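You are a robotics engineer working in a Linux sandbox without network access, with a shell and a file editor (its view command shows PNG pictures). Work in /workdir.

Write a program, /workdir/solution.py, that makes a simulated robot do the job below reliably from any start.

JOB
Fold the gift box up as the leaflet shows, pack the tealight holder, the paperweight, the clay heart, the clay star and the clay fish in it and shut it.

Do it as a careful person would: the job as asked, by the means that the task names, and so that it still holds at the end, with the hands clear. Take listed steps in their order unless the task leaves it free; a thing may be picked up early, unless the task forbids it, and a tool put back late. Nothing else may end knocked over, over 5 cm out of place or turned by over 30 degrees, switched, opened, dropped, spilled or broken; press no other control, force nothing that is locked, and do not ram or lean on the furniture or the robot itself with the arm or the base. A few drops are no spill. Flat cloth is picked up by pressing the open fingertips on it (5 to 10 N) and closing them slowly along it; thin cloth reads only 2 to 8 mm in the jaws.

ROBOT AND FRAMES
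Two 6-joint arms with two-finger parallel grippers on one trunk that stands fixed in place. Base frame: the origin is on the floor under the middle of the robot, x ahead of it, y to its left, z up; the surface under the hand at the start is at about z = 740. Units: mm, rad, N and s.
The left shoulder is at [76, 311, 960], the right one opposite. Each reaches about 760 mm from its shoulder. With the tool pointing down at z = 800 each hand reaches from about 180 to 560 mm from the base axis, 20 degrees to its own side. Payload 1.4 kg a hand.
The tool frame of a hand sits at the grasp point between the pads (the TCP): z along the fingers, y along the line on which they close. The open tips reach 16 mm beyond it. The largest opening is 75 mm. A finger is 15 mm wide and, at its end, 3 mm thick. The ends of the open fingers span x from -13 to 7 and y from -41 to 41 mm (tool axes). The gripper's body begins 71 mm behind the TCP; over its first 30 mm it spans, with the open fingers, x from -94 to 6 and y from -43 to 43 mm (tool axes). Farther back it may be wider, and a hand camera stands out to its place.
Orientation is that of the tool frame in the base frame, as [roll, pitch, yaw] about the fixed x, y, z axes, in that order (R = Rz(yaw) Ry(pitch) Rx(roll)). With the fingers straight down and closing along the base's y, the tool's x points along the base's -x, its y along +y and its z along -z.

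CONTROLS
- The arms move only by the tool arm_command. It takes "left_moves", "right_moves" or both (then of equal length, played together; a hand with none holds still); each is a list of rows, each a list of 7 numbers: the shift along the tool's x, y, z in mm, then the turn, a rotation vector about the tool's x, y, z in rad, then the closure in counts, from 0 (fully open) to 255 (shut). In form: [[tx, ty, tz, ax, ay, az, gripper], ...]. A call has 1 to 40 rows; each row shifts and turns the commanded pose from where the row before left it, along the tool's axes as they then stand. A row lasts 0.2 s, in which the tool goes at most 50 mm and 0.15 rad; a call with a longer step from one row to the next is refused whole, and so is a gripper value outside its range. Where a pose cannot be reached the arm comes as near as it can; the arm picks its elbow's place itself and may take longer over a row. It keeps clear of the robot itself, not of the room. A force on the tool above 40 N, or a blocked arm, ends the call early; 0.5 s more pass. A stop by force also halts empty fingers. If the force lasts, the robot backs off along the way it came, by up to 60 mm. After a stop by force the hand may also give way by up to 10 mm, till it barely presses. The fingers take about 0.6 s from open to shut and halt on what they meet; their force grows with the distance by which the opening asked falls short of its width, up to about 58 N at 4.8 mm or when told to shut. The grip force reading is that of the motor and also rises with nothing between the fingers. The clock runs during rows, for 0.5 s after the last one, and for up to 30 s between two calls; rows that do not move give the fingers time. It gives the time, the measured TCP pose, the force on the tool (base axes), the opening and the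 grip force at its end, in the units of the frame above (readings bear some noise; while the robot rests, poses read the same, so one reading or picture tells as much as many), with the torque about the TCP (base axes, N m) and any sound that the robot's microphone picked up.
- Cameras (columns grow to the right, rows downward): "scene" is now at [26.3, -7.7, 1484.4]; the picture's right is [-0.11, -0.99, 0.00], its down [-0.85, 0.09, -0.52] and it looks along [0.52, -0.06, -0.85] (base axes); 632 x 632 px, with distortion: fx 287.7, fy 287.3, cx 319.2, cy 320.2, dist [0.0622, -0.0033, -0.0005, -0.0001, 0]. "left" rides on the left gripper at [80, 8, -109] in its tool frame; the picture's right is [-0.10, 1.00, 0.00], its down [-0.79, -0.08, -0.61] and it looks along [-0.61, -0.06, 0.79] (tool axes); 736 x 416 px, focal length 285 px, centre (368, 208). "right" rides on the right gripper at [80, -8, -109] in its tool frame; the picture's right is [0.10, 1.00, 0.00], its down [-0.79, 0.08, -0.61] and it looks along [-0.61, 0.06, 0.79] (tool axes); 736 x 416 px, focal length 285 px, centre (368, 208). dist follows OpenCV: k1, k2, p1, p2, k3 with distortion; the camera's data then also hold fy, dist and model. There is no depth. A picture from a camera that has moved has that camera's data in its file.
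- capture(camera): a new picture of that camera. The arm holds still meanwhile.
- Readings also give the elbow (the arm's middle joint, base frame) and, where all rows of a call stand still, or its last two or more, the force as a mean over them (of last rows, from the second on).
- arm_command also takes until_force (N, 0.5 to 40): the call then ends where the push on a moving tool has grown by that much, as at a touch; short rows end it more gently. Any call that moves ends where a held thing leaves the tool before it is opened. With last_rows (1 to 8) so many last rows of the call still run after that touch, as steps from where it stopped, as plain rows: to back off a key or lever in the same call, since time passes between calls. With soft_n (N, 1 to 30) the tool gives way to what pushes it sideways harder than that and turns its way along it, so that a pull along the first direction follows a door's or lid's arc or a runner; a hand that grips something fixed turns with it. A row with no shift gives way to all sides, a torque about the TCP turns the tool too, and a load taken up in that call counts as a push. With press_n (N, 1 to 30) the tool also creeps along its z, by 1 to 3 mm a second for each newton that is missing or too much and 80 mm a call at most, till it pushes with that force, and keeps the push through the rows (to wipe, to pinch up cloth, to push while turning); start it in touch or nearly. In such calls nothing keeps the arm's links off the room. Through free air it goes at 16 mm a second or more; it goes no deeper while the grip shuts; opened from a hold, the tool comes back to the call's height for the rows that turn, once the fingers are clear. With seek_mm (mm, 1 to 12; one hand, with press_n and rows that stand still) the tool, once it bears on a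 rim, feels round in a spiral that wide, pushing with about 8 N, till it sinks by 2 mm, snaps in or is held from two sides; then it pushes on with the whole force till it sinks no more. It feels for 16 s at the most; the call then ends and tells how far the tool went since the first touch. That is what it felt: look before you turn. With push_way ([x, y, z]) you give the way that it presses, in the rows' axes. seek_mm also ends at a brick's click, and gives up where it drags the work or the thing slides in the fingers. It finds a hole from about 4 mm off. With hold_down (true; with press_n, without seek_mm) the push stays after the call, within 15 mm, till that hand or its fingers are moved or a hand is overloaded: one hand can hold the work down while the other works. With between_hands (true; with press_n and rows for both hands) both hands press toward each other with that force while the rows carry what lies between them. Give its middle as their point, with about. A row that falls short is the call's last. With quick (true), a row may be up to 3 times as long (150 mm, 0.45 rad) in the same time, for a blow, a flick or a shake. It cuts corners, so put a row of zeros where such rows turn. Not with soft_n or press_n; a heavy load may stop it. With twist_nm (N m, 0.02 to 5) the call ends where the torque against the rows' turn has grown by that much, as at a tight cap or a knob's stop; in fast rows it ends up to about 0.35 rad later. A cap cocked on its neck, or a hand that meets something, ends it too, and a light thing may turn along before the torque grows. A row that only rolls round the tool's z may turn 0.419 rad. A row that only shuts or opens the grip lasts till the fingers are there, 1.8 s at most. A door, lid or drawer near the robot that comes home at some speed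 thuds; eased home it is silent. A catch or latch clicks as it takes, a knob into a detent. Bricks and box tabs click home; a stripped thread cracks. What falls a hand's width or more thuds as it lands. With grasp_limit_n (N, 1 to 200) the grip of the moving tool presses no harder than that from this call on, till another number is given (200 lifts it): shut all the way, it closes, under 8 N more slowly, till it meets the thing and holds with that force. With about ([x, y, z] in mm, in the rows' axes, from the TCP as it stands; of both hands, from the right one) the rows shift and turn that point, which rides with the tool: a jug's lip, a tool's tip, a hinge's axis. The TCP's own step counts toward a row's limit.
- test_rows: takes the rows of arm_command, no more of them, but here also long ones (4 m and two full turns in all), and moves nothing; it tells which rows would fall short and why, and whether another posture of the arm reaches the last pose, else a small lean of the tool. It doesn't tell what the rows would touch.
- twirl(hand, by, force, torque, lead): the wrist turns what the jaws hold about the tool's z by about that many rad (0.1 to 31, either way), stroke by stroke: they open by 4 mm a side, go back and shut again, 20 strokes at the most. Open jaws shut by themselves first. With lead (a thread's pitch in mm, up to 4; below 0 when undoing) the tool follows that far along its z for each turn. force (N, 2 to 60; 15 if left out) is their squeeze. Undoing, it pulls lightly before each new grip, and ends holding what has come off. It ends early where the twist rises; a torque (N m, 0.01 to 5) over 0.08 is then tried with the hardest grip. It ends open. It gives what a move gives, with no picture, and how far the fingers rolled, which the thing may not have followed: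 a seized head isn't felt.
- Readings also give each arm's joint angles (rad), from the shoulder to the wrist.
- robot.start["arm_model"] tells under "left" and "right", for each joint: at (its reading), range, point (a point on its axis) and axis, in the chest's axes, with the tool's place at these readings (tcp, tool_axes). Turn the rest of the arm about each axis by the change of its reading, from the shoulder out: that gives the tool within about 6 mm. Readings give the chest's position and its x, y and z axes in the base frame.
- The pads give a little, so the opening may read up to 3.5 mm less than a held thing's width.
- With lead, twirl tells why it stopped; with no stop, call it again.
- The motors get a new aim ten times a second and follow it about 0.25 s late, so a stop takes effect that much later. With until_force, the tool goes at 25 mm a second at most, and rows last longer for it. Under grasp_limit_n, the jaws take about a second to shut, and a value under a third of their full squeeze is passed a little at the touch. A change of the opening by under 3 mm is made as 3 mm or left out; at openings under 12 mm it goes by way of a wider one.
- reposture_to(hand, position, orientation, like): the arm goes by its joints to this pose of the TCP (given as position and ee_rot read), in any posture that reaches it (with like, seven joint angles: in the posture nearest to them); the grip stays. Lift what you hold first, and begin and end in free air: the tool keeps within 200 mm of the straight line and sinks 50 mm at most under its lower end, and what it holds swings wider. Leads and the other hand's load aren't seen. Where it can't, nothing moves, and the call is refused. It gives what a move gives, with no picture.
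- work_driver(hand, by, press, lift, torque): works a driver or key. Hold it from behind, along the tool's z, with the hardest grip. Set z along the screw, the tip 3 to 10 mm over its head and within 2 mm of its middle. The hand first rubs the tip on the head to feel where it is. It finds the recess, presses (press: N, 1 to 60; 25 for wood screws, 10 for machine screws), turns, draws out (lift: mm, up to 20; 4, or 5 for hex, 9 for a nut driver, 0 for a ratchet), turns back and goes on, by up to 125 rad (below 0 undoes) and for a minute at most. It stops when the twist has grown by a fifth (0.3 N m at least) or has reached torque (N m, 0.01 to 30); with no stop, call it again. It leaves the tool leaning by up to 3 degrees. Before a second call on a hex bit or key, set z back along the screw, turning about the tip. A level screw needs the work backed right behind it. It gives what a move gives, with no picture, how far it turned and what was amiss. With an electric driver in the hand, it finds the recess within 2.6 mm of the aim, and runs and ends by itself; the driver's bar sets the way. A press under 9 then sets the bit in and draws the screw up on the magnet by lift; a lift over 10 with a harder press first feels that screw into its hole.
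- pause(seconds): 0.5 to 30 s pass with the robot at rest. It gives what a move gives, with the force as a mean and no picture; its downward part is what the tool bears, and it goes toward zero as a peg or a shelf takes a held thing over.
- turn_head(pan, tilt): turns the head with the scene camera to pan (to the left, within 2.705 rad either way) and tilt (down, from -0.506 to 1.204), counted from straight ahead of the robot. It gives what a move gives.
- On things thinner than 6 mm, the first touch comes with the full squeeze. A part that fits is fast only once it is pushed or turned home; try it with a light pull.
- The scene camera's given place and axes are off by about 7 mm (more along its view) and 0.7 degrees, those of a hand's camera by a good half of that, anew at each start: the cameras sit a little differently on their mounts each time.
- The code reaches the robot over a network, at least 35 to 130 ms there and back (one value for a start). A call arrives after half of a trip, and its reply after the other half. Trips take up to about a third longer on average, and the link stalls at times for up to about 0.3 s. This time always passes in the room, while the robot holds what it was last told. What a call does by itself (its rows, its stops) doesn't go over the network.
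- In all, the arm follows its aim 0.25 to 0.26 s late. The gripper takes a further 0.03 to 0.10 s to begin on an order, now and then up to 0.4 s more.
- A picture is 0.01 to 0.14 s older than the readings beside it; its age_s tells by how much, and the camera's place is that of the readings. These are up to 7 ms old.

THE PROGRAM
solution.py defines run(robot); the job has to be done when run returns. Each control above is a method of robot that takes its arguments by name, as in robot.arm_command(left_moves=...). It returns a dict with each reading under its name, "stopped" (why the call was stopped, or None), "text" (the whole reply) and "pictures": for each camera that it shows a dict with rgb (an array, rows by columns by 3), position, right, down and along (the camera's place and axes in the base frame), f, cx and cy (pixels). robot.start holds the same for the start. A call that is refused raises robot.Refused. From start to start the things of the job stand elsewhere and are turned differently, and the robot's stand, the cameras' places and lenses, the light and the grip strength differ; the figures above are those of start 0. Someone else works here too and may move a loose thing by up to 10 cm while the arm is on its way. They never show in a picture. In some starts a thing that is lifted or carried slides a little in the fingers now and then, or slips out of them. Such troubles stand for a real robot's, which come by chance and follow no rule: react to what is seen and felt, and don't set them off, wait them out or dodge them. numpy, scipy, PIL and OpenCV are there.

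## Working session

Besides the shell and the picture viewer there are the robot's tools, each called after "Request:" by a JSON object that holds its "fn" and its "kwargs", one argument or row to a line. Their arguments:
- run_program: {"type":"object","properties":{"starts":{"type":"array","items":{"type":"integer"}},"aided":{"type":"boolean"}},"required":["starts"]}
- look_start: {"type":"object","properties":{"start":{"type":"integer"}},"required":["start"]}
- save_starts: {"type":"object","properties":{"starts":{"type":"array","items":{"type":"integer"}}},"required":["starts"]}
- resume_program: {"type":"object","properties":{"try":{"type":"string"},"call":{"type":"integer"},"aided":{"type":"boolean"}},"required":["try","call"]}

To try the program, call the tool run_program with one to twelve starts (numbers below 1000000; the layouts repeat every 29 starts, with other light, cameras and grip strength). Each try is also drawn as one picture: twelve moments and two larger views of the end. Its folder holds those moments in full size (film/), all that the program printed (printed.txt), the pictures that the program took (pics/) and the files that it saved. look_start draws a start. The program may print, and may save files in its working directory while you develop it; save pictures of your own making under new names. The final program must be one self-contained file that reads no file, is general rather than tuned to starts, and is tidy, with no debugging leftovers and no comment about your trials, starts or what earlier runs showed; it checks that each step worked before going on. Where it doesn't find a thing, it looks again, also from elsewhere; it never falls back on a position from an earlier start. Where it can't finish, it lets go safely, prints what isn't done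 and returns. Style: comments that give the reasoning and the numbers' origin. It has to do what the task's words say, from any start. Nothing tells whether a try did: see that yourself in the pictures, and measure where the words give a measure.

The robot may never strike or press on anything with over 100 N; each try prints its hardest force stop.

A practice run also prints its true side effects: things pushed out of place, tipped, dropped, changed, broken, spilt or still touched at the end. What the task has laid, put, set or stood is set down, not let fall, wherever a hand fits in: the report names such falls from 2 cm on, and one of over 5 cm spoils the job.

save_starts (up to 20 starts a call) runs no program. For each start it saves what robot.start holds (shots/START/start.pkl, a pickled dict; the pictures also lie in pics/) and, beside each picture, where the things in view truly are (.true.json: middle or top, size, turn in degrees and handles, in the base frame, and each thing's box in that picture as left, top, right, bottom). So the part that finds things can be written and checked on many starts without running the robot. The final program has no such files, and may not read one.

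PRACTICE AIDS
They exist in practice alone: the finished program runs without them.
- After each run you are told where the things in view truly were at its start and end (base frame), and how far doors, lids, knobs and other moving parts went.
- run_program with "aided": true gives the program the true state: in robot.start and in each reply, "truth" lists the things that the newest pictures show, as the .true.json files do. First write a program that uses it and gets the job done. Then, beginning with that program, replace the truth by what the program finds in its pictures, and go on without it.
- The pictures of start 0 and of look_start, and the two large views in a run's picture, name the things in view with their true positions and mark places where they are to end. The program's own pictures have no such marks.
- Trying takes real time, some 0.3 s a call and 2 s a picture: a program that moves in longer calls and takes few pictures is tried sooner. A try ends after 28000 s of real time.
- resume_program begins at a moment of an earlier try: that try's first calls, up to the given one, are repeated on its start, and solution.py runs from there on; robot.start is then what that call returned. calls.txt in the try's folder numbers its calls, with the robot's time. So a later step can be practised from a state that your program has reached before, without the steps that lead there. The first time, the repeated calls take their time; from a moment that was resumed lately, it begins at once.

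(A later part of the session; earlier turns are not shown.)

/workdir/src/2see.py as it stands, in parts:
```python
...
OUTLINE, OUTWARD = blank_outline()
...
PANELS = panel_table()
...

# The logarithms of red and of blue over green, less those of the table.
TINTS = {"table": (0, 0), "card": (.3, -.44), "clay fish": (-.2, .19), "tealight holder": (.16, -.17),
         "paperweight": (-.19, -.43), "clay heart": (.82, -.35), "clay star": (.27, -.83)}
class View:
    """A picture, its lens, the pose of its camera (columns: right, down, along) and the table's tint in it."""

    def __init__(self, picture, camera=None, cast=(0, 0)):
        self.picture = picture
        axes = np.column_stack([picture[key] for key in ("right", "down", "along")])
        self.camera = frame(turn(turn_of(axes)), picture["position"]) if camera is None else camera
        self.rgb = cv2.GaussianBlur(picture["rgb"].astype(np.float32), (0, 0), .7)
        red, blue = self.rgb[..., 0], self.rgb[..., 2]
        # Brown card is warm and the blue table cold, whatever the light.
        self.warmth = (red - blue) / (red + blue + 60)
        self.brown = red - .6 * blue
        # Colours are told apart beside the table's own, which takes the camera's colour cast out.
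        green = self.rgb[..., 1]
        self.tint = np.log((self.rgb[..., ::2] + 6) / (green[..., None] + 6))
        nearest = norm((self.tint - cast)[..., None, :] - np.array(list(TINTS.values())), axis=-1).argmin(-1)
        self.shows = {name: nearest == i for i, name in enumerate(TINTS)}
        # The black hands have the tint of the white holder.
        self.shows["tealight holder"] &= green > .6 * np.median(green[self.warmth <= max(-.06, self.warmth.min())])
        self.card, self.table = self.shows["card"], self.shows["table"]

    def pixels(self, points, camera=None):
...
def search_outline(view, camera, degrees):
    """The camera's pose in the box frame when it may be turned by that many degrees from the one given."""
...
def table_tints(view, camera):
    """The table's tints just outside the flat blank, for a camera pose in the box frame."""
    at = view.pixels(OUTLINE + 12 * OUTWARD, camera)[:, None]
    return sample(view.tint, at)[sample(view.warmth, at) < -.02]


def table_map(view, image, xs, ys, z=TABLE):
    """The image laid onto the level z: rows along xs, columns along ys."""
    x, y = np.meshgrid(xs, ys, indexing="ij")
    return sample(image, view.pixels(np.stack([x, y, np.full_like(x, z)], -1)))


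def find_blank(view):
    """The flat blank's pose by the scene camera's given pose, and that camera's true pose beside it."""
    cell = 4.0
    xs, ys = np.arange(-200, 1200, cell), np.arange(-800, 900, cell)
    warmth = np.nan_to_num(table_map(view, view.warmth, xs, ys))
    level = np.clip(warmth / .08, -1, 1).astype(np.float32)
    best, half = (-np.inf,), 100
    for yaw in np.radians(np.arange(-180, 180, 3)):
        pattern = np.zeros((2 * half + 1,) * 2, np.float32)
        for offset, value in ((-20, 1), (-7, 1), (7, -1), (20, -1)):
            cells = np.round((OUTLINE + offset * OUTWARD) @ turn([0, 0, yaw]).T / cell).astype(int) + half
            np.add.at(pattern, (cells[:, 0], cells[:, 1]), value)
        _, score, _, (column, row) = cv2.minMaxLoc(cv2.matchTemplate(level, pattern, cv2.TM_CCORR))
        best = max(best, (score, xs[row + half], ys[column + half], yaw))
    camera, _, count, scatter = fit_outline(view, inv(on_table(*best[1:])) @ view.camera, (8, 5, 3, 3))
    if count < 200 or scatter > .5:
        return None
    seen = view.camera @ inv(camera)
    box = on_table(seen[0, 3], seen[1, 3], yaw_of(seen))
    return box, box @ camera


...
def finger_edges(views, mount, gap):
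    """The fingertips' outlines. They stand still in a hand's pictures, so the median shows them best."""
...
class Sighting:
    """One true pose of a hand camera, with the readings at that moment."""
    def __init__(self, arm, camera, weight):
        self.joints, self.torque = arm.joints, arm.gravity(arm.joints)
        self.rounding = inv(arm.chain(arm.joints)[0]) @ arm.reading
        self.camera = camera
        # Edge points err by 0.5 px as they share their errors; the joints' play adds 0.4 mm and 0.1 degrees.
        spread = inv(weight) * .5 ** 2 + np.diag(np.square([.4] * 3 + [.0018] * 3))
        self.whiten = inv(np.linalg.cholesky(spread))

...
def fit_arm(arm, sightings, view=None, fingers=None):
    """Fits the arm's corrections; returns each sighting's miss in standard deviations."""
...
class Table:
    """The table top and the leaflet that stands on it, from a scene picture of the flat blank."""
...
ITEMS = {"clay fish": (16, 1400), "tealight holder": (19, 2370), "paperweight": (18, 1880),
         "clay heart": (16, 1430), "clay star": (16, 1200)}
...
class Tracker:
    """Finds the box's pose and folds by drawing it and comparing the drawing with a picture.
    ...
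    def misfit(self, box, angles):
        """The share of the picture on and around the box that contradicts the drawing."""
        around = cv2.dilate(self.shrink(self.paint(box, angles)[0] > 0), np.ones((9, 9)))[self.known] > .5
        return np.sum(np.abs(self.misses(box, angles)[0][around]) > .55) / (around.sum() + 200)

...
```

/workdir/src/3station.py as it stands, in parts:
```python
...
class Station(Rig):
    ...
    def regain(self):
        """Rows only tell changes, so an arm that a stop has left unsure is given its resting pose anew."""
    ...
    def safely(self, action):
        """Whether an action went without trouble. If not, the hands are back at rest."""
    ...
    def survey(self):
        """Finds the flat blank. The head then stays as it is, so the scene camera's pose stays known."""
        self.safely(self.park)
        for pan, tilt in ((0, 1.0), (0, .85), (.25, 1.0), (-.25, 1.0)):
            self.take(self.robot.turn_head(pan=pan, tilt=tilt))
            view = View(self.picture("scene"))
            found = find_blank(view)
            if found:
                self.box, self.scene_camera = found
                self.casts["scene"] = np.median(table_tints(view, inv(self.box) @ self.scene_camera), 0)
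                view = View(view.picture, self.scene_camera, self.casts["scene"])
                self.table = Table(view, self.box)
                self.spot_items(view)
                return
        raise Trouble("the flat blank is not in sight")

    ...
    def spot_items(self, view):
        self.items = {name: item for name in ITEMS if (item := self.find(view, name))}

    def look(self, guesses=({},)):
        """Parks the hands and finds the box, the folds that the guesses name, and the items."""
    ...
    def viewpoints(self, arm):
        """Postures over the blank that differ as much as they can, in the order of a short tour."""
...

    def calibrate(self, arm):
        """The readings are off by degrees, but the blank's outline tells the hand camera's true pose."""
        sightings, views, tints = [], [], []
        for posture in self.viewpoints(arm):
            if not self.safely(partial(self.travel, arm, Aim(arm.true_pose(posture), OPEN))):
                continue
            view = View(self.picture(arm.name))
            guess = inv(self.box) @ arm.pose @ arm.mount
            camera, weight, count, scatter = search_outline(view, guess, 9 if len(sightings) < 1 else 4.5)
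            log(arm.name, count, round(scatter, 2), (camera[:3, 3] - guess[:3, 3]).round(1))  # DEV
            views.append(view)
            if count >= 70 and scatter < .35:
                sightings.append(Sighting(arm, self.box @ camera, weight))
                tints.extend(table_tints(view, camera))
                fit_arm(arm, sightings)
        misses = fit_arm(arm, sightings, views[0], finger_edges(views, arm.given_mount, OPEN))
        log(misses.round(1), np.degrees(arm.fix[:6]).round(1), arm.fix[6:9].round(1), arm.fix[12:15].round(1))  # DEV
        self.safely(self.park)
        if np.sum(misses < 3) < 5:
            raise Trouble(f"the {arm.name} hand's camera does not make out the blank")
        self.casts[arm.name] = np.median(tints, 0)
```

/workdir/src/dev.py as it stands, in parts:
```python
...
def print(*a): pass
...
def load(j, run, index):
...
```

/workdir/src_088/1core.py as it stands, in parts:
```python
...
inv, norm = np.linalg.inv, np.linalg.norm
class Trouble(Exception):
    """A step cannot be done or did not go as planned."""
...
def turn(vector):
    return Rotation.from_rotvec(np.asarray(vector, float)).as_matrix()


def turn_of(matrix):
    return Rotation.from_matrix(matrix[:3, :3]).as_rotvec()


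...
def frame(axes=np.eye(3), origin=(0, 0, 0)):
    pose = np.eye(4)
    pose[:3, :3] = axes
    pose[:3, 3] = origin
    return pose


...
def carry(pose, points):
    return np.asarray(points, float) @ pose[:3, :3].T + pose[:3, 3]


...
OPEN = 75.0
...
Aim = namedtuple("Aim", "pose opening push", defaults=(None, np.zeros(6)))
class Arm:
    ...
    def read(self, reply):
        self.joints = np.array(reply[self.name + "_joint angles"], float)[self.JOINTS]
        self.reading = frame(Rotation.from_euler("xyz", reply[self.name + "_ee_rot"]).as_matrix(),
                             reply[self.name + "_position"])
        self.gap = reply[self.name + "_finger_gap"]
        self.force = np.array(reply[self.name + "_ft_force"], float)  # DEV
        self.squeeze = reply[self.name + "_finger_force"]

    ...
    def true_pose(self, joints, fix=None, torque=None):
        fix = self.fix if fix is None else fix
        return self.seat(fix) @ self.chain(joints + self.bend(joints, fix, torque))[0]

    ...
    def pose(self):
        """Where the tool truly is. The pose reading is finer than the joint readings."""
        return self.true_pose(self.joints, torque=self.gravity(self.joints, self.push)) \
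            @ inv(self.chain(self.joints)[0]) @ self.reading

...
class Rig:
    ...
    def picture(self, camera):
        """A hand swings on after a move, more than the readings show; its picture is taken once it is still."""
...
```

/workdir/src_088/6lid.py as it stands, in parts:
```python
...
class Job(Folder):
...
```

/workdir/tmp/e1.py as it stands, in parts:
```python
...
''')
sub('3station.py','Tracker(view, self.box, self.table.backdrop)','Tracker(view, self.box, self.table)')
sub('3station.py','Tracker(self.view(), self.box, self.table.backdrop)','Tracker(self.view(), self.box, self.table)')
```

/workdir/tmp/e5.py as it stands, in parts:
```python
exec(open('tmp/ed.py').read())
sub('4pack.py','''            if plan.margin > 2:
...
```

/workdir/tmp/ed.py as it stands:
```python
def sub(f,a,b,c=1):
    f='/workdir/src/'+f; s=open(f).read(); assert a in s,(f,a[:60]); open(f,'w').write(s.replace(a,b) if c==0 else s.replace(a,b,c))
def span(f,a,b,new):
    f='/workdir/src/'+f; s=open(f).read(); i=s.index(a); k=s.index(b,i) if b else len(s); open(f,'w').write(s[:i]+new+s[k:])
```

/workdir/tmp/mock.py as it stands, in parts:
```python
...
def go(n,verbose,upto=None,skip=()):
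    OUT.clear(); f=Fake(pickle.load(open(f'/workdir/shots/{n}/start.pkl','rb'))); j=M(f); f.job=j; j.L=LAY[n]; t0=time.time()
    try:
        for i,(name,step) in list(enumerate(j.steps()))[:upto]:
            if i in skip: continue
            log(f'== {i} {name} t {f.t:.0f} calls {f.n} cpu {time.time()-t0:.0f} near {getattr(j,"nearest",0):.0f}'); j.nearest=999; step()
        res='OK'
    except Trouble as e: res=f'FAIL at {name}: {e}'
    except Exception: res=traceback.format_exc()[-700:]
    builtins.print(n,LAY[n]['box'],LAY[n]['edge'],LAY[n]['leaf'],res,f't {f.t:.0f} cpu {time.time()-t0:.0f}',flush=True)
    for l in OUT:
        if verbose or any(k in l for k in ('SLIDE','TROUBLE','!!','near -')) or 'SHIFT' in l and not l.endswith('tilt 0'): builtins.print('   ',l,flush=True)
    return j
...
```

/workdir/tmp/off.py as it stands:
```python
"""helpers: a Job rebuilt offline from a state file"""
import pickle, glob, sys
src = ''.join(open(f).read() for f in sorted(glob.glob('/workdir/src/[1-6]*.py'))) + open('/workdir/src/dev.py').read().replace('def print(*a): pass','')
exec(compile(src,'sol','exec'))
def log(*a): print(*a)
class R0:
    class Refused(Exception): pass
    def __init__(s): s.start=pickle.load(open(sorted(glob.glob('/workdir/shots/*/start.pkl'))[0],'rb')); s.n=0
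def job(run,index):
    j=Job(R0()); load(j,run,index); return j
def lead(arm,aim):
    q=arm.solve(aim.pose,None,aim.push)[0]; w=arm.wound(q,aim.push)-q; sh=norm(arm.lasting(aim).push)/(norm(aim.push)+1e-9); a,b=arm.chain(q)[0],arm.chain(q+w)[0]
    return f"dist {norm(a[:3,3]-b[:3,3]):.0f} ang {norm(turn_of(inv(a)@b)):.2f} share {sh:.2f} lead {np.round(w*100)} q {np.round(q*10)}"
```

```bash
cd /workdir; for f in $(grep -l "no longer" runs/*/out.txt); do echo "#### $f"; grep -B3 -A2 "no longer" $f | cut -c1-170; done | head -90
```

```text
#### runs/070_start4/out.txt
== 5 fold the near side up (call 56, 121 s, real 143, near 999)
  plan left 27.4 20.0 [ 0.1  0.  -1. ]
   misfit 0.755
TROUBLE the box is no longer where it was
 look 135 box [468.4 115.1] 24.4 err [0.3 0.5] 1.4 fit 0.102 no: fish,older,eight
  plan left 27.4 20.0 [ 0.1  0.  -1. ]
   misfit 0.756
TROUBLE the box is no longer where it was
 look 149 box [468.3 115.5] 24.4 err [0.2 0.8] 1.4 fit 0.101 no: fish,older,eight
  plan left 27.5 20.0 [ 0.1  0.  -1. ]
   misfit 0.753
TROUBLE the box is no longer where it was
 look 163 box [567.5 214.3] 1.4 err [99.5 99.7] -21.6 fit 0.567 no: fish,older,eight
  plan left 4.6 -0.4 [ 0.1 -0.3 -0.9]
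--
 look 167 box [564.2 218.5] 2.6 err [ 96.1 103.8] -20.4 fit 0.566 no: fish,older,eight
  plan left 8.0 3.0 [ 0.1 -0.3 -0.9]
   misfit 0.773
TROUBLE the box is no longer where it was
 look 185 box [468.8 115.4] 24.4 err [0.7 0.8] 1.4 fit 0.102 no: fish,older,eight
  plan left 27.2 20.0 [ 0.1  0.  -1. ]
   misfit 0.756
TROUBLE the box is no longer where it was
 look 200 box [468.8 115.7] 24.4 err [0.7 1.1] 1.4 fit 0.104 no: fish,older,eight
  plan left 27.3 20.0 [ 0.1  0.  -1. ]
   misfit 0.756
TROUBLE the box is no longer where it was
 look 214 box [565.4 217.3] 2.3 err [ 97.3 102.7] -20.7 fit 0.571 no: fish,older,eight
== FAILED Trouble('the edge of the near side does not come up')
#### runs/085_start363/out.txt
 look 1418 box [379.4  12.6] -0.8 err [-0.3 -0.1] 0.2 fit 0.000 
  item clay star left [687.3 339.9 740. ] [-16.6   4.9   0. ] 1.0 45 20 [ 0.7 -0.2 -0.7] err [-14.4   5.2]
    hover l miss [4.9 2.3 5.5]  gap 74.9 0.1    
TROUBLE the clay star is no longer where it was
 look 1447 box [379.4  12.6] -0.8 err [-0.3 -0.1] 0.2 fit 0.000 
  item clay star left [709.9 335.6 740. ] [6.1 0.6 0. ] 1.43 50 3 [ 0.7 -0.2 -0.7] err [8.2 0.9]
--
    hover l miss [-3.1 -2.4 -5.9]  gap 75.0 0.0    
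  item clay star left [681.6 336.3 740. ] [-24.    6.7   0. ] 0.89 44 24 [ 0.7 -0.2 -0.7] err [-22.1   6.5]
    hover l miss [ 6.4  2.4 12.7]  gap 75.0 0.1    
TROUBLE the clay star is no longer where it was
 look 1513 box [379.5  12.6] -0.9 err [-0.2 -0.1] 0.1 fit 0.000 
  item clay star left [677.6 336.1 740. ] [-28.    6.5   0. ] 0.82 43 25 [ 0.7 -0.2 -0.7] err [-26.1   6.4]
    hover l miss [ 6.6  0.9 10.8]  gap 75.0 0.1    
TROUBLE the clay star is no longer where it was
 look 1543 box [379.5  12.6] -0.9 err [-0.2 -0.1] 0.1 fit 0.000 
    hover l miss [-1.8 -1.2 -6.2]  gap 75.0 0.0    
```

```bash
cd /workdir; cp -r src src_092; cat > tmp/e.py <<'E'
exec(open('tmp/ed.py').read())
sub('2see.py','''# The logarithms of red and of blue over green, less those of the table.
''','''# A tint is the logarithms of red and of blue over green. Light and camera shift all tints by up to 0.15,
# so they are counted from the table's, which is CAST on average.
CAST = np.array([-.145, .123])
''')
span('2see.py','    def __init__(self, picture, camera=None, cast=(0, 0)):','        nearest = norm(','''    def __init__(self, picture, camera=None, cast=CAST):
        self.picture = picture
        axes = np.column_stack([picture[key] for key in ("right", "down", "along")])
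        self.camera = frame(turn(turn_of(axes)), picture["position"]) if camera is None else camera
        self.rgb = cv2.GaussianBlur(picture["rgb"].astype(np.float32), (0, 0), .7)
        red, blue = cv2.split(self.rgb[..., ::2] * np.exp(CAST - cast).astype(np.float32))
        # With the cast taken out, brown card is warm and the blue table cold.
        self.warmth = (red - blue) / (red + blue + 60)
        self.brown = red - .6 * blue
        green = self.rgb[..., 1]
        self.tint = np.log((self.rgb[..., ::2] + 6) / (green[..., None] + 6))
''')
sub('2see.py','''def find_blank(view):''','''def balanced(picture):
    """A view of the flat blank whose cast is not known yet. It is the one that explains most of the
    surface before the robot as table and as card."""
    view = View(picture)
    tints = table_map(view, view.tint, np.arange(250, 650, 8), np.arange(-400, 400, 8)).reshape(-1, 2)
    casts = CAST + list(product(np.arange(-.2, .21, .01), repeat=2))
    table, card = (np.sum(cdist(casts + TINTS[name], tints) < .05, 1) for name in ("table", "card"))
    return View(picture, cast=casts[((table + 1) * (card + 1)).argmax()])


def find_blank(view):''')
sub('3station.py','view = View(self.picture("scene"))','view = balanced(self.picture("scene"))')
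span('3station.py','    def calibrate(self, arm):',None,'''    def tour(self, arm):
        """The readings are off by degrees, but the blank's outline tells the hand camera's true pose.
        Returns how many pictures agree with the corrections fitted to them."""
        sightings, views, tints = [], [], []
        for posture in self.viewpoints(arm):
            if not self.safely(partial(self.travel, arm, Aim(arm.true_pose(posture), OPEN))):
                continue
            view = balanced(self.picture(arm.name))
            guess = inv(self.box) @ arm.pose @ arm.mount
            camera, weight, count, scatter = search_outline(view, guess, 4.5 if sightings else 9)
            log(arm.name, count, round(scatter, 2), (camera[:3, 3] - guess[:3, 3]).round(1))  # DEV
            views.append(view)
            if count >= 70 and scatter < .35:
                sightings.append(Sighting(arm, self.box @ camera, weight))
                tints.extend(table_tints(view, camera))
                self.casts[arm.name] = np.median(tints, 0)
                fit_arm(arm, sightings)
        if not sightings:
            return 0
        misses = fit_arm(arm, sightings, views[0], finger_edges(views, arm.given_mount, OPEN))
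        log(misses.round(1), np.degrees(arm.fix[:6]).round(1), arm.fix[6:9].round(1), arm.fix[12:15].round(1))  # DEV
        return np.sum(misses < 3)

    def calibrate(self, arm):
        """A tour counts only if the blank has stayed where it was all the while."""
        for enough in (6, 5, 4):
            agreeing, before = self.tour(arm), self.box
            self.safely(self.park)
            self.regain()
            self.look()
            if agreeing >= enough and np.abs(carry(inv(before) @ self.box, OUTLINE) - OUTLINE).max() < 6:
                self.box = before
                return
        raise Trouble(f"the {arm.name} hand's camera does not make out the blank")
''')
E
python3 tmp/e.py
cat > tmp/c3.py <<'E'
exec(open('tmp/off.py').read())
np.set_printoptions(precision=2)
import time, os
# replay the calibration pictures of earlier runs with the balanced view
runs=sys.argv[1:]
for run in runs:
    d=glob.glob(f'runs/{run}')[0]
    L=pickle.load(open(d+'/log.pkl','rb'))
    try: casts=pickle.load(open(d+'/state_3.pkl','rb'))['casts']
    except OSError: casts={}
    out=[]
    for cam,state,reply in L[:21]:
        pic=reply['pictures'][cam]
        t=time.time(); v=balanced(pic); t=time.time()-t
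        v0=View(pic)
        cast=CAST-np.log([np.median((v.brown+0)/(v0.brown+0)),1])*0
        # recover the cast from the warmth
        if cam=='scene':
            f=find_blank(v); f0=find_blank(v0)
            out.append(f"scene {None if f is None else f[0][:2,3]} {None if f0 is None else f0[0][:2,3]} {t:.2f}s")
        else:
            g=inv(state['box'])@state['state'][cam]
            a=search_outline(v,g,6); b=search_outline(v0,g,6)
            out.append(f"{cam[0]}{a[2]}/{b[2]}:{a[3]:.2f}:{norm(a[0][:3,3]-b[0][:3,3]):.1f}")
    print(run,*out)
E
python3 tmp/c3.py 092_start356 092_start392 092_start350 2>&1 | tail
```

```text
092_start356 scene [375.16  53.89] [375.13  53.84] 0.42s l166/138:0.17:0.3 l101/97:0.09:0.2 l112/112:0.14:0.0 l120/0:0.17:27.3 l172/145:0.16:1.1 l167/45:0.14:135.2 l181/0:0.11:27.4 l177/0:0.13:25.7 l187/76:0.14:117.0 l114/0:0.10:16.6
092_start392 scene [475.7   71.48] [475.69  71.49] 0.31s l174/174:0.12:0.0 l197/197:0.13:0.0 l197/197:0.12:0.0 l177/177:0.10:0.0 l166/166:0.15:0.0 l148/148:0.11:0.2 l260/260:0.17:0.0 l138/134:0.13:0.1 l163/163:0.16:0.1 l190/190:0.12:0.0 r187/187:0.16:0.0 r203/204:0.14:0.0 r107/108:0.18:0.0 r262/265:0.16:0.0 r152/152:0.14:0.0 r166/166:0.19:0.0 r132/132:0.19:0.0 r139/139:0.11:0.0 r261/264:0.17:0.0 r150/150:0.14:0.0
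092_start350 scene [399.08  70.77] [399.07  70.77] 0.24s l176/172:0.19:0.0 l195/195:0.10:0.1 l146/145:0.11:0.0 l171/171:0.10:0.0 l198/196:0.12:0.0 l171/171:0.14:0.0 l146/136:0.17:0.2 l156/155:0.18:0.2 l247/230:0.13:0.0 l226/224:0.19:0.0 r175/174:0.14:0.1 r194/193:0.17:0.0 r158/157:0.15:0.1 r245/243:0.16:0.0 r179/178:0.14:0.0 r135/134:0.13:0.0 r155/155:0.15:0.1 r163/163:0.16:0.1 r140/138:0.15:0.0 r263/262:0.19:0.0
```

Request:
{"fn": "save_starts", "kwargs": {
  "starts": [6001,6002,6003,6004,6005,6006,6007,6008,6009,6010,6011,6012,6013,6014,6015,6016,6017,6018,6019,6020]
}}

```text
shots/6001: start.pkl, pics/000_scene.true.json, pics/000_right.true.json, pics/000_left.true.json
shots/6002: start.pkl, pics/000_scene.true.json, pics/000_right.true.json, pics/000_left.true.json
shots/6003: start.pkl, pics/000_scene.true.json, pics/000_right.true.json, pics/000_left.true.json
shots/6004: start.pkl, pics/000_scene.true.json, pics/000_right.true.json, pics/000_left.true.json
shots/6005: start.pkl, pics/000_scene.true.json, pics/000_right.true.json, pics/000_left.true.json
shots/6006: start.pkl, pics/000_scene.true.json, pics/000_right.true.json, pics/000_left.true.json
shots/6007: start.pkl, pics/000_scene.true.json, pics/000_right.true.json, pics/000_left.true.json
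shots/6008: start.pkl, pics/000_scene.true.json, pics/000_right.true.json, pics/000_left.true.json
shots/6009: start.pkl, pics/000_scene.true.json, pics/000_right.true.json, pics/000_left.true.json
shots/6010: start.pkl, pics/000_scene.true.json, pics/000_right.true.json, pics/000_left.true.json
shots/6011: start.pkl, pics/000_scene.true.json, pics/000_right.true.json, pics/000_left.true.json
shots/6012: start.pkl, pics/000_scene.true.json, pics/000_right.true.json, pics/000_left.true.json
shots/6013: start.pkl, pics/000_scene.true.json, pics/000_right.true.json, pics/000_left.true.json
shots/6014: start.pkl, pics/000_scene.true.json, pics/000_right.true.json, pics/000_left.true.json
shots/6015: start.pkl, pics/000_scene.true.json, pics/000_right.true.json, pics/000_left.true.json
shots/6016: start.pkl, pics/000_scene.true.json, pics/000_right.true.json, pics/000_left.true.json
shots/6017: start.pkl, pics/000_scene.true.json, pics/000_right.true.json, pics/000_left.true.json
shots/6018: start.pkl, pics/000_scene.true.json, pics/000_right.true.json, pics/000_left.true.json
shots/6019: start.pkl, pics/000_scene.true.json, pics/000_right.true.json, pics/000_left.true.json
shots/6020: start.pkl, pics/000_scene.true.json, pics/000_right.true.json, pics/000_left.true.json
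```

Request:
{"fn": "save_starts", "kwargs": {
  "starts": [6021,6022,6023,6024,6025,6026,6027,6028,6029,6030,6031,6032,6033,6034,6035,6036,6037,6038,6039,6040]
}}

```text
shots/6021: start.pkl, pics/000_scene.true.json, pics/000_right.true.json, pics/000_left.true.json
shots/6022: start.pkl, pics/000_scene.true.json, pics/000_right.true.json, pics/000_left.true.json
shots/6023: start.pkl, pics/000_scene.true.json, pics/000_right.true.json, pics/000_left.true.json
shots/6024: start.pkl, pics/000_scene.true.json, pics/000_right.true.json, pics/000_left.true.json
shots/6025: start.pkl, pics/000_scene.true.json, pics/000_right.true.json, pics/000_left.true.json
shots/6026: start.pkl, pics/000_scene.true.json, pics/000_right.true.json, pics/000_left.true.json
shots/6027: start.pkl, pics/000_scene.true.json, pics/000_right.true.json, pics/000_left.true.json
shots/6028: start.pkl, pics/000_scene.true.json, pics/000_right.true.json, pics/000_left.true.json
shots/6029: start.pkl, pics/000_scene.true.json, pics/000_right.true.json, pics/000_left.true.json
shots/6030: start.pkl, pics/000_scene.true.json, pics/000_right.true.json, pics/000_left.true.json
shots/6031: start.pkl, pics/000_scene.true.json, pics/000_right.true.json, pics/000_left.true.json
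shots/6032: start.pkl, pics/000_scene.true.json, pics/000_right.true.json, pics/000_left.true.json
shots/6033: start.pkl, pics/000_scene.true.json, pics/000_right.true.json, pics/000_left.true.json
shots/6034: start.pkl, pics/000_scene.true.json, pics/000_right.true.json, pics/000_left.true.json
shots/6035: start.pkl, pics/000_scene.true.json, pics/000_right.true.json, pics/000_left.true.json
shots/6036: start.pkl, pics/000_scene.true.json, pics/000_right.true.json, pics/000_left.true.json
shots/6037: start.pkl, pics/000_scene.true.json, pics/000_right.true.json, pics/000_left.true.json
shots/6038: start.pkl, pics/000_scene.true.json, pics/000_right.true.json, pics/000_left.true.json
shots/6039: start.pkl, pics/000_scene.true.json, pics/000_right.true.json, pics/000_left.true.json
shots/6040: start.pkl, pics/000_scene.true.json, pics/000_right.true.json, pics/000_left.true.json
```

```bash
cd /workdir; cat > tmp/c4.py <<'E'
exec(open('tmp/off.py').read())
import json
np.set_printoptions(precision=2)
for d in sorted(glob.glob('shots/'+sys.argv[1])):
    S=pickle.load(open(d+'/start.pkl','rb')); pic=S['pictures']['scene']
    T={t['name']:t for t in (lambda x: x['things'] if isinstance(x,dict) else x)(json.load(open(d+'/pics/000_scene.true.json')))}
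    v=balanced(pic); f=find_blank(v)
    est=CAST-np.log(np.array([1,1])) if 0 else None
    if f is None: print(d,'NO BLANK'); continue
    box,cam=f; cast=np.median(table_tints(v,inv(box)@cam),0)
    v2=View(pic,cam,cast)
    agree=np.mean(v.table==v2.table)
    j=Job(R0()); j.box=box; j.table=Table(v2,box); j.spot_items(v2)
    off=box[:2,3]-np.array(T['gift box']['centre'][:2])
    errs={n:(norm(j.items[n].middle[:2]-off-T[n]['centre'][:2]) if n in j.items and n in T else -1) for n in ITEMS}
    card=v2.rgb[v2.card]; 
    print(d, 'cast',cast,f'agree {agree:.2f} card {np.median(card,0).round()} table {np.median(v2.rgb[v2.table],0).round()}', [round(e) for e in errs.values()], f'mis {Tracker(v2,box,j.table).misfit(box,j.angles):.3f}')
E
python3 tmp/c4.py '60*'
```

```text
shots/6001 cast [-0.19  0.14] agree 1.00 card [164. 147. 111.] table [104. 128. 148.] [3, 2, -1, 4, 1] mis 0.001
shots/6002 cast [-0.16  0.15] agree 1.00 card [177. 152. 110.] table [110. 132. 154.] [3, 2, 2, -1, 2] mis 0.004
shots/6003 cast [-0.17  0.14] agree 1.00 card [183. 158. 119.] table [124. 148. 171.] [2, 4, 5, 0, 3] mis 0.001
shots/6004 cast [-0.15  0.13] agree 1.00 card [204. 177. 132.] table [121. 141. 162.] [1, 1, 0, 5, 2] mis 0.000
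shots/6005 cast [-0.14  0.09] agree 1.00 card [200. 167. 114.] table [106. 124. 138.] [1, 1, 1, 3, 3] mis 0.000
shots/6006 cast [-0.08  0.05] agree 1.00 card [168. 133.  87.] table [ 90.  99. 106.] [-1, 2, 1, 7, 1] mis 0.001
shots/6007 NO BLANK
shots/6008 cast [-0.12  0.11] agree 1.00 card [156. 128.  88.] table [ 95. 109. 124.] [0, 2, 1, 3, -1] mis 0.003
shots/6009 cast [-0.19  0.17] agree 1.00 card [181. 159. 118.] table [ 99. 123. 149.] [8, 1, 0, 4, 2] mis 0.004
shots/6010 cast [-0.16  0.16] agree 1.00 card [190. 162. 121.] table [ 97. 116. 139.] [-1, 1, 1, 3, 4] mis 0.001
shots/6011 cast [-0.13  0.09] agree 1.00 card [149. 124.  85.] table [ 99. 117. 131.] [1, 1, 3, 6, 2] mis 0.004
shots/6012 cast [-0.09  0.11] agree 1.00 card [197. 158. 111.] table [105. 117. 133.] [2, 4, 2, 12, 3] mis 0.000
shots/6013 cast [-0.13  0.12] agree 1.00 card [187. 155. 113.] table [108. 125. 141.] [3, 3, 5, 3, 3] mis 0.000
shots/6014 cast [-0.14  0.14] agree 1.00 card [157. 132.  94.] table [ 97. 114. 132.] [6, 3, 2, 3, 4] mis 0.012
shots/6015 cast [-0.2   0.17] agree 1.00 card [166. 145. 107.] table [102. 125. 149.] [1, 2, 2, 5, 3] mis 0.060
shots/6016 cast [-0.13  0.15] agree 1.00 card [177. 147. 106.] table [133. 153. 177.] [-1, 282, 2, -1, 4] mis 0.005
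shots/6017 cast [-0.19  0.12] agree 1.00 card [190. 167. 118.] table [102. 126. 144.] [-1, 1, 2, -1, 5] mis 0.002
shots/6018 cast [-0.13  0.12] agree 1.00 card [212. 181. 133.] table [132. 152. 174.] [-1, 0, 8, 3, 4] mis 0.002
shots/6019 cast [-0.11  0.09] agree 1.00 card [211. 174. 122.] table [113. 128. 142.] [2, 3, 3, 6, 0] mis 0.000
shots/6020 cast [-0.14  0.14] agree 1.00 card [190. 157. 112.] table [101. 119. 139.] [-1, 2, 4, 5, 4] mis 0.001
shots/6021 cast [-0.15  0.14] agree 1.00 card [179. 149. 106.] table [ 90. 106. 123.] [18, 5, 1, 5, 1] mis 0.000
shots/6022 cast [-0.1   0.09] agree 1.00 card [173. 140.  96.] table [124. 137. 149.] [-1, 7, 8, 6, -1] mis 0.004
shots/6023 cast [-0.13  0.11] agree 1.00 card [211. 177. 126.] table [130. 151. 170.] [-1, 8, 6, 5, 5] mis 0.001
shots/6024 cast [-0.15  0.11] agree 1.00 card [188. 160. 112.] table [ 97. 115. 129.] [4, 5, 4, 3, -1] mis 0.000
shots/6025 cast [-0.14  0.1 ] agree 1.00 card [161. 133.  90.] table [ 83.  96. 109.] [-1, 1, 1, 3, 2] mis 0.001
shots/6026 cast [-0.15  0.11] agree 1.00 card [169. 142. 101.] table [106. 124. 139.] [10, 3, 1, 1, -1] mis 0.003
shots/6027 cast [-0.17  0.09] agree 1.00 card [180. 155. 108.] table [ 94. 113. 125.] [1, 2, 0, 3, 2] mis 0.000
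shots/6028 NO BLANK
shots/6029 cast [-0.15  0.15] agree 1.00 card [180. 153. 112.] table [ 93. 111. 130.] [7, 6, 5, -1, 4] mis 0.002
shots/6030 cast [-0.15  0.13] agree 1.00 card [178. 151. 110.] table [ 98. 115. 134.] [13, 2, -1, 3, 3] mis 0.002
shots/6031 cast [-0.17  0.14] agree 1.00 card [176. 149. 106.] table [ 91. 109. 127.] [2, 2, 0, 8, 3] mis 0.000
shots/6032 cast [-0.12  0.1 ] agree 1.00 card [165. 135.  93.] table [112. 128. 141.] [1, 7, 9, -1, 4] mis 0.002
shots/6033 cast [-0.15  0.13] agree 1.00 card [188. 159. 116.] table [108. 126. 144.] [3, 3, 2, 6, -1] mis 0.005
shots/6034 cast [-0.14  0.1 ] agree 1.00 card [166. 137.  94.] table [ 88. 102. 115.] [4, 4, 4, 2, 4] mis 0.001
shots/6035 cast [-0.17  0.14] agree 1.00 card [188. 164. 119.] table [ 95. 115. 135.] [13, 2, 1, 3, 1] mis 0.000
shots/6036 NO BLANK
shots/6037 cast [-0.15  0.14] agree 1.00 card [143. 119.  83.] table [ 85. 100. 117.] [2, 1, 2, 2, 3] mis 0.002
shots/6038 cast [-0.19  0.17] agree 1.00 card [171. 150. 113.] table [118. 143. 169.] [15, 12, 6, 6, 2] mis 0.011
shots/6039 cast [-0.15  0.15] agree 1.00 card [203. 171. 127.] table [ 99. 116. 138.] [10, 3, 4, -1, 5] mis 0.000
shots/6040 cast [-0.16  0.16] agree 1.00 card [174. 149. 109.] table [125. 147. 171.] [-1, 4, 3, 2, 3] mis 0.005
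```

```bash
cd /workdir; cat > tmp/c5.py <<'E'
exec(open('tmp/off.py').read().replace("exec(compile(src,","exec(compile(src.replace('    if count < 200','    print(count,scatter)\\n    if count < 200'),"))
ims=[]
for n in (6007,6028,6036,6015):
    pic=pickle.load(open(f'shots/{n}/start.pkl','rb'))['pictures']['scene']
    find_blank(balanced(pic)); find_blank(View(pic)); ims.append(pic['rgb'][...,::-1])
cv2.imwrite('tmp/a.png',np.vstack([np.hstack(ims[:2]),np.hstack(ims[2:])]))
E
python3 tmp/c5.py
```

```text
154 0.19698320658735846
153 0.18193835523426938
196 0.16035215326938057
199 0.19251043758437764
147 0.22223064882039711
148 0.24491034995138297
281 0.1855166214218361
279 0.18218319444616743
```

View /workdir/tmp/a.png

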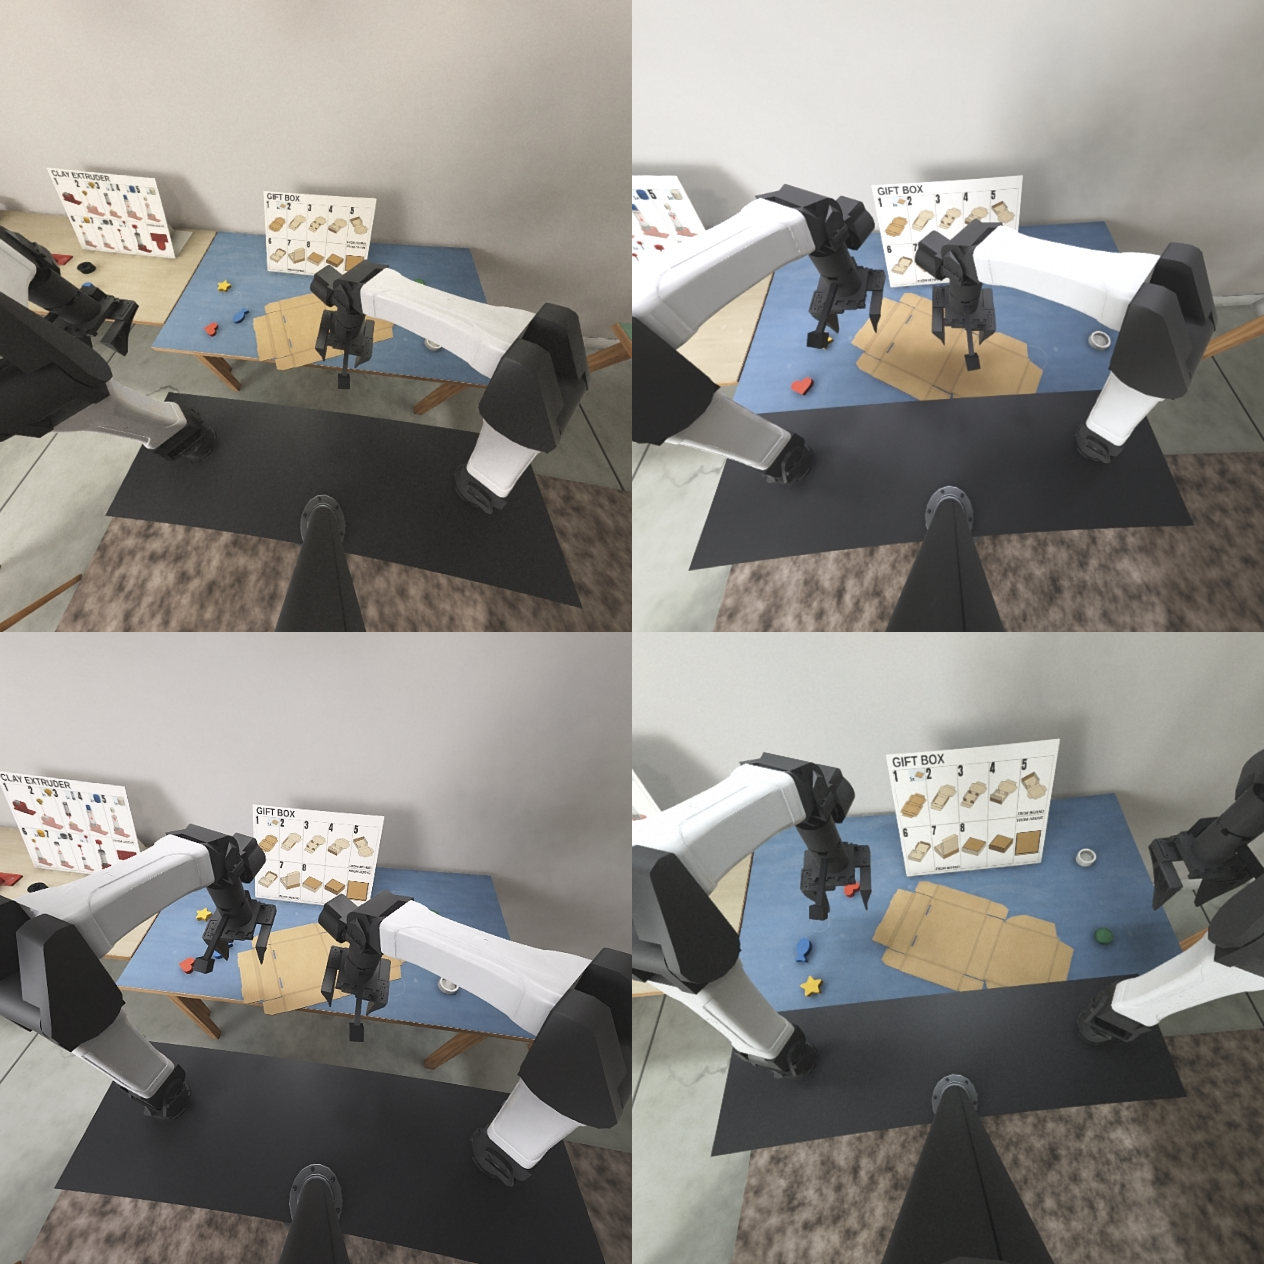

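```bash
cd /workdir; cat > tmp/c6.py <<'E'
exec(open('tmp/off.py').read())
ims=[]
for n in (6015,6038,6014,6004):
    pic=pickle.load(open(f'shots/{n}/start.pkl','rb'))['pictures']['scene']
    v=balanced(pic); box,cam=find_blank(v); cast=np.median(table_tints(v,inv(box)@cam),0); v=View(pic,cam,cast)
    T=Table(v,box); tr=Tracker(v,box,T)
    im=pic['rgb'][...,::-1].copy()
    im[T.floor]=im[T.floor]*.6+np.array([0,0,100])
    for p in v.pixels(np.array([(157,y,915.) for y in range(-450,451,25)])): cv2.circle(im,tuple(int(round(c)) for c in p),1,(0,255,0),-1)
    for p in v.pixels(carry(box,OUTLINE)): im[int(round(p[1])),int(round(p[0]))]=(255,255,255)
    ims.append(cv2.resize(im[200:480,110:530],None,fx=2,fy=2)); print(n,box[:2,3],tr.misfit(box,dict.fromkeys(PANELS,0.)))
cv2.imwrite('tmp/a.png',np.vstack([np.hstack(ims[:2]),np.hstack(ims[2:])]))
E
python3 tmp/c6.py
```

```text
6015 [368.4 -30.4] 0.06021907283393033
6038 [395.8 112.2] 0.010600255427841635
6014 [397.9  74.8] 0.012436171965079889
6004 [490.4  26.3] 0.0
```

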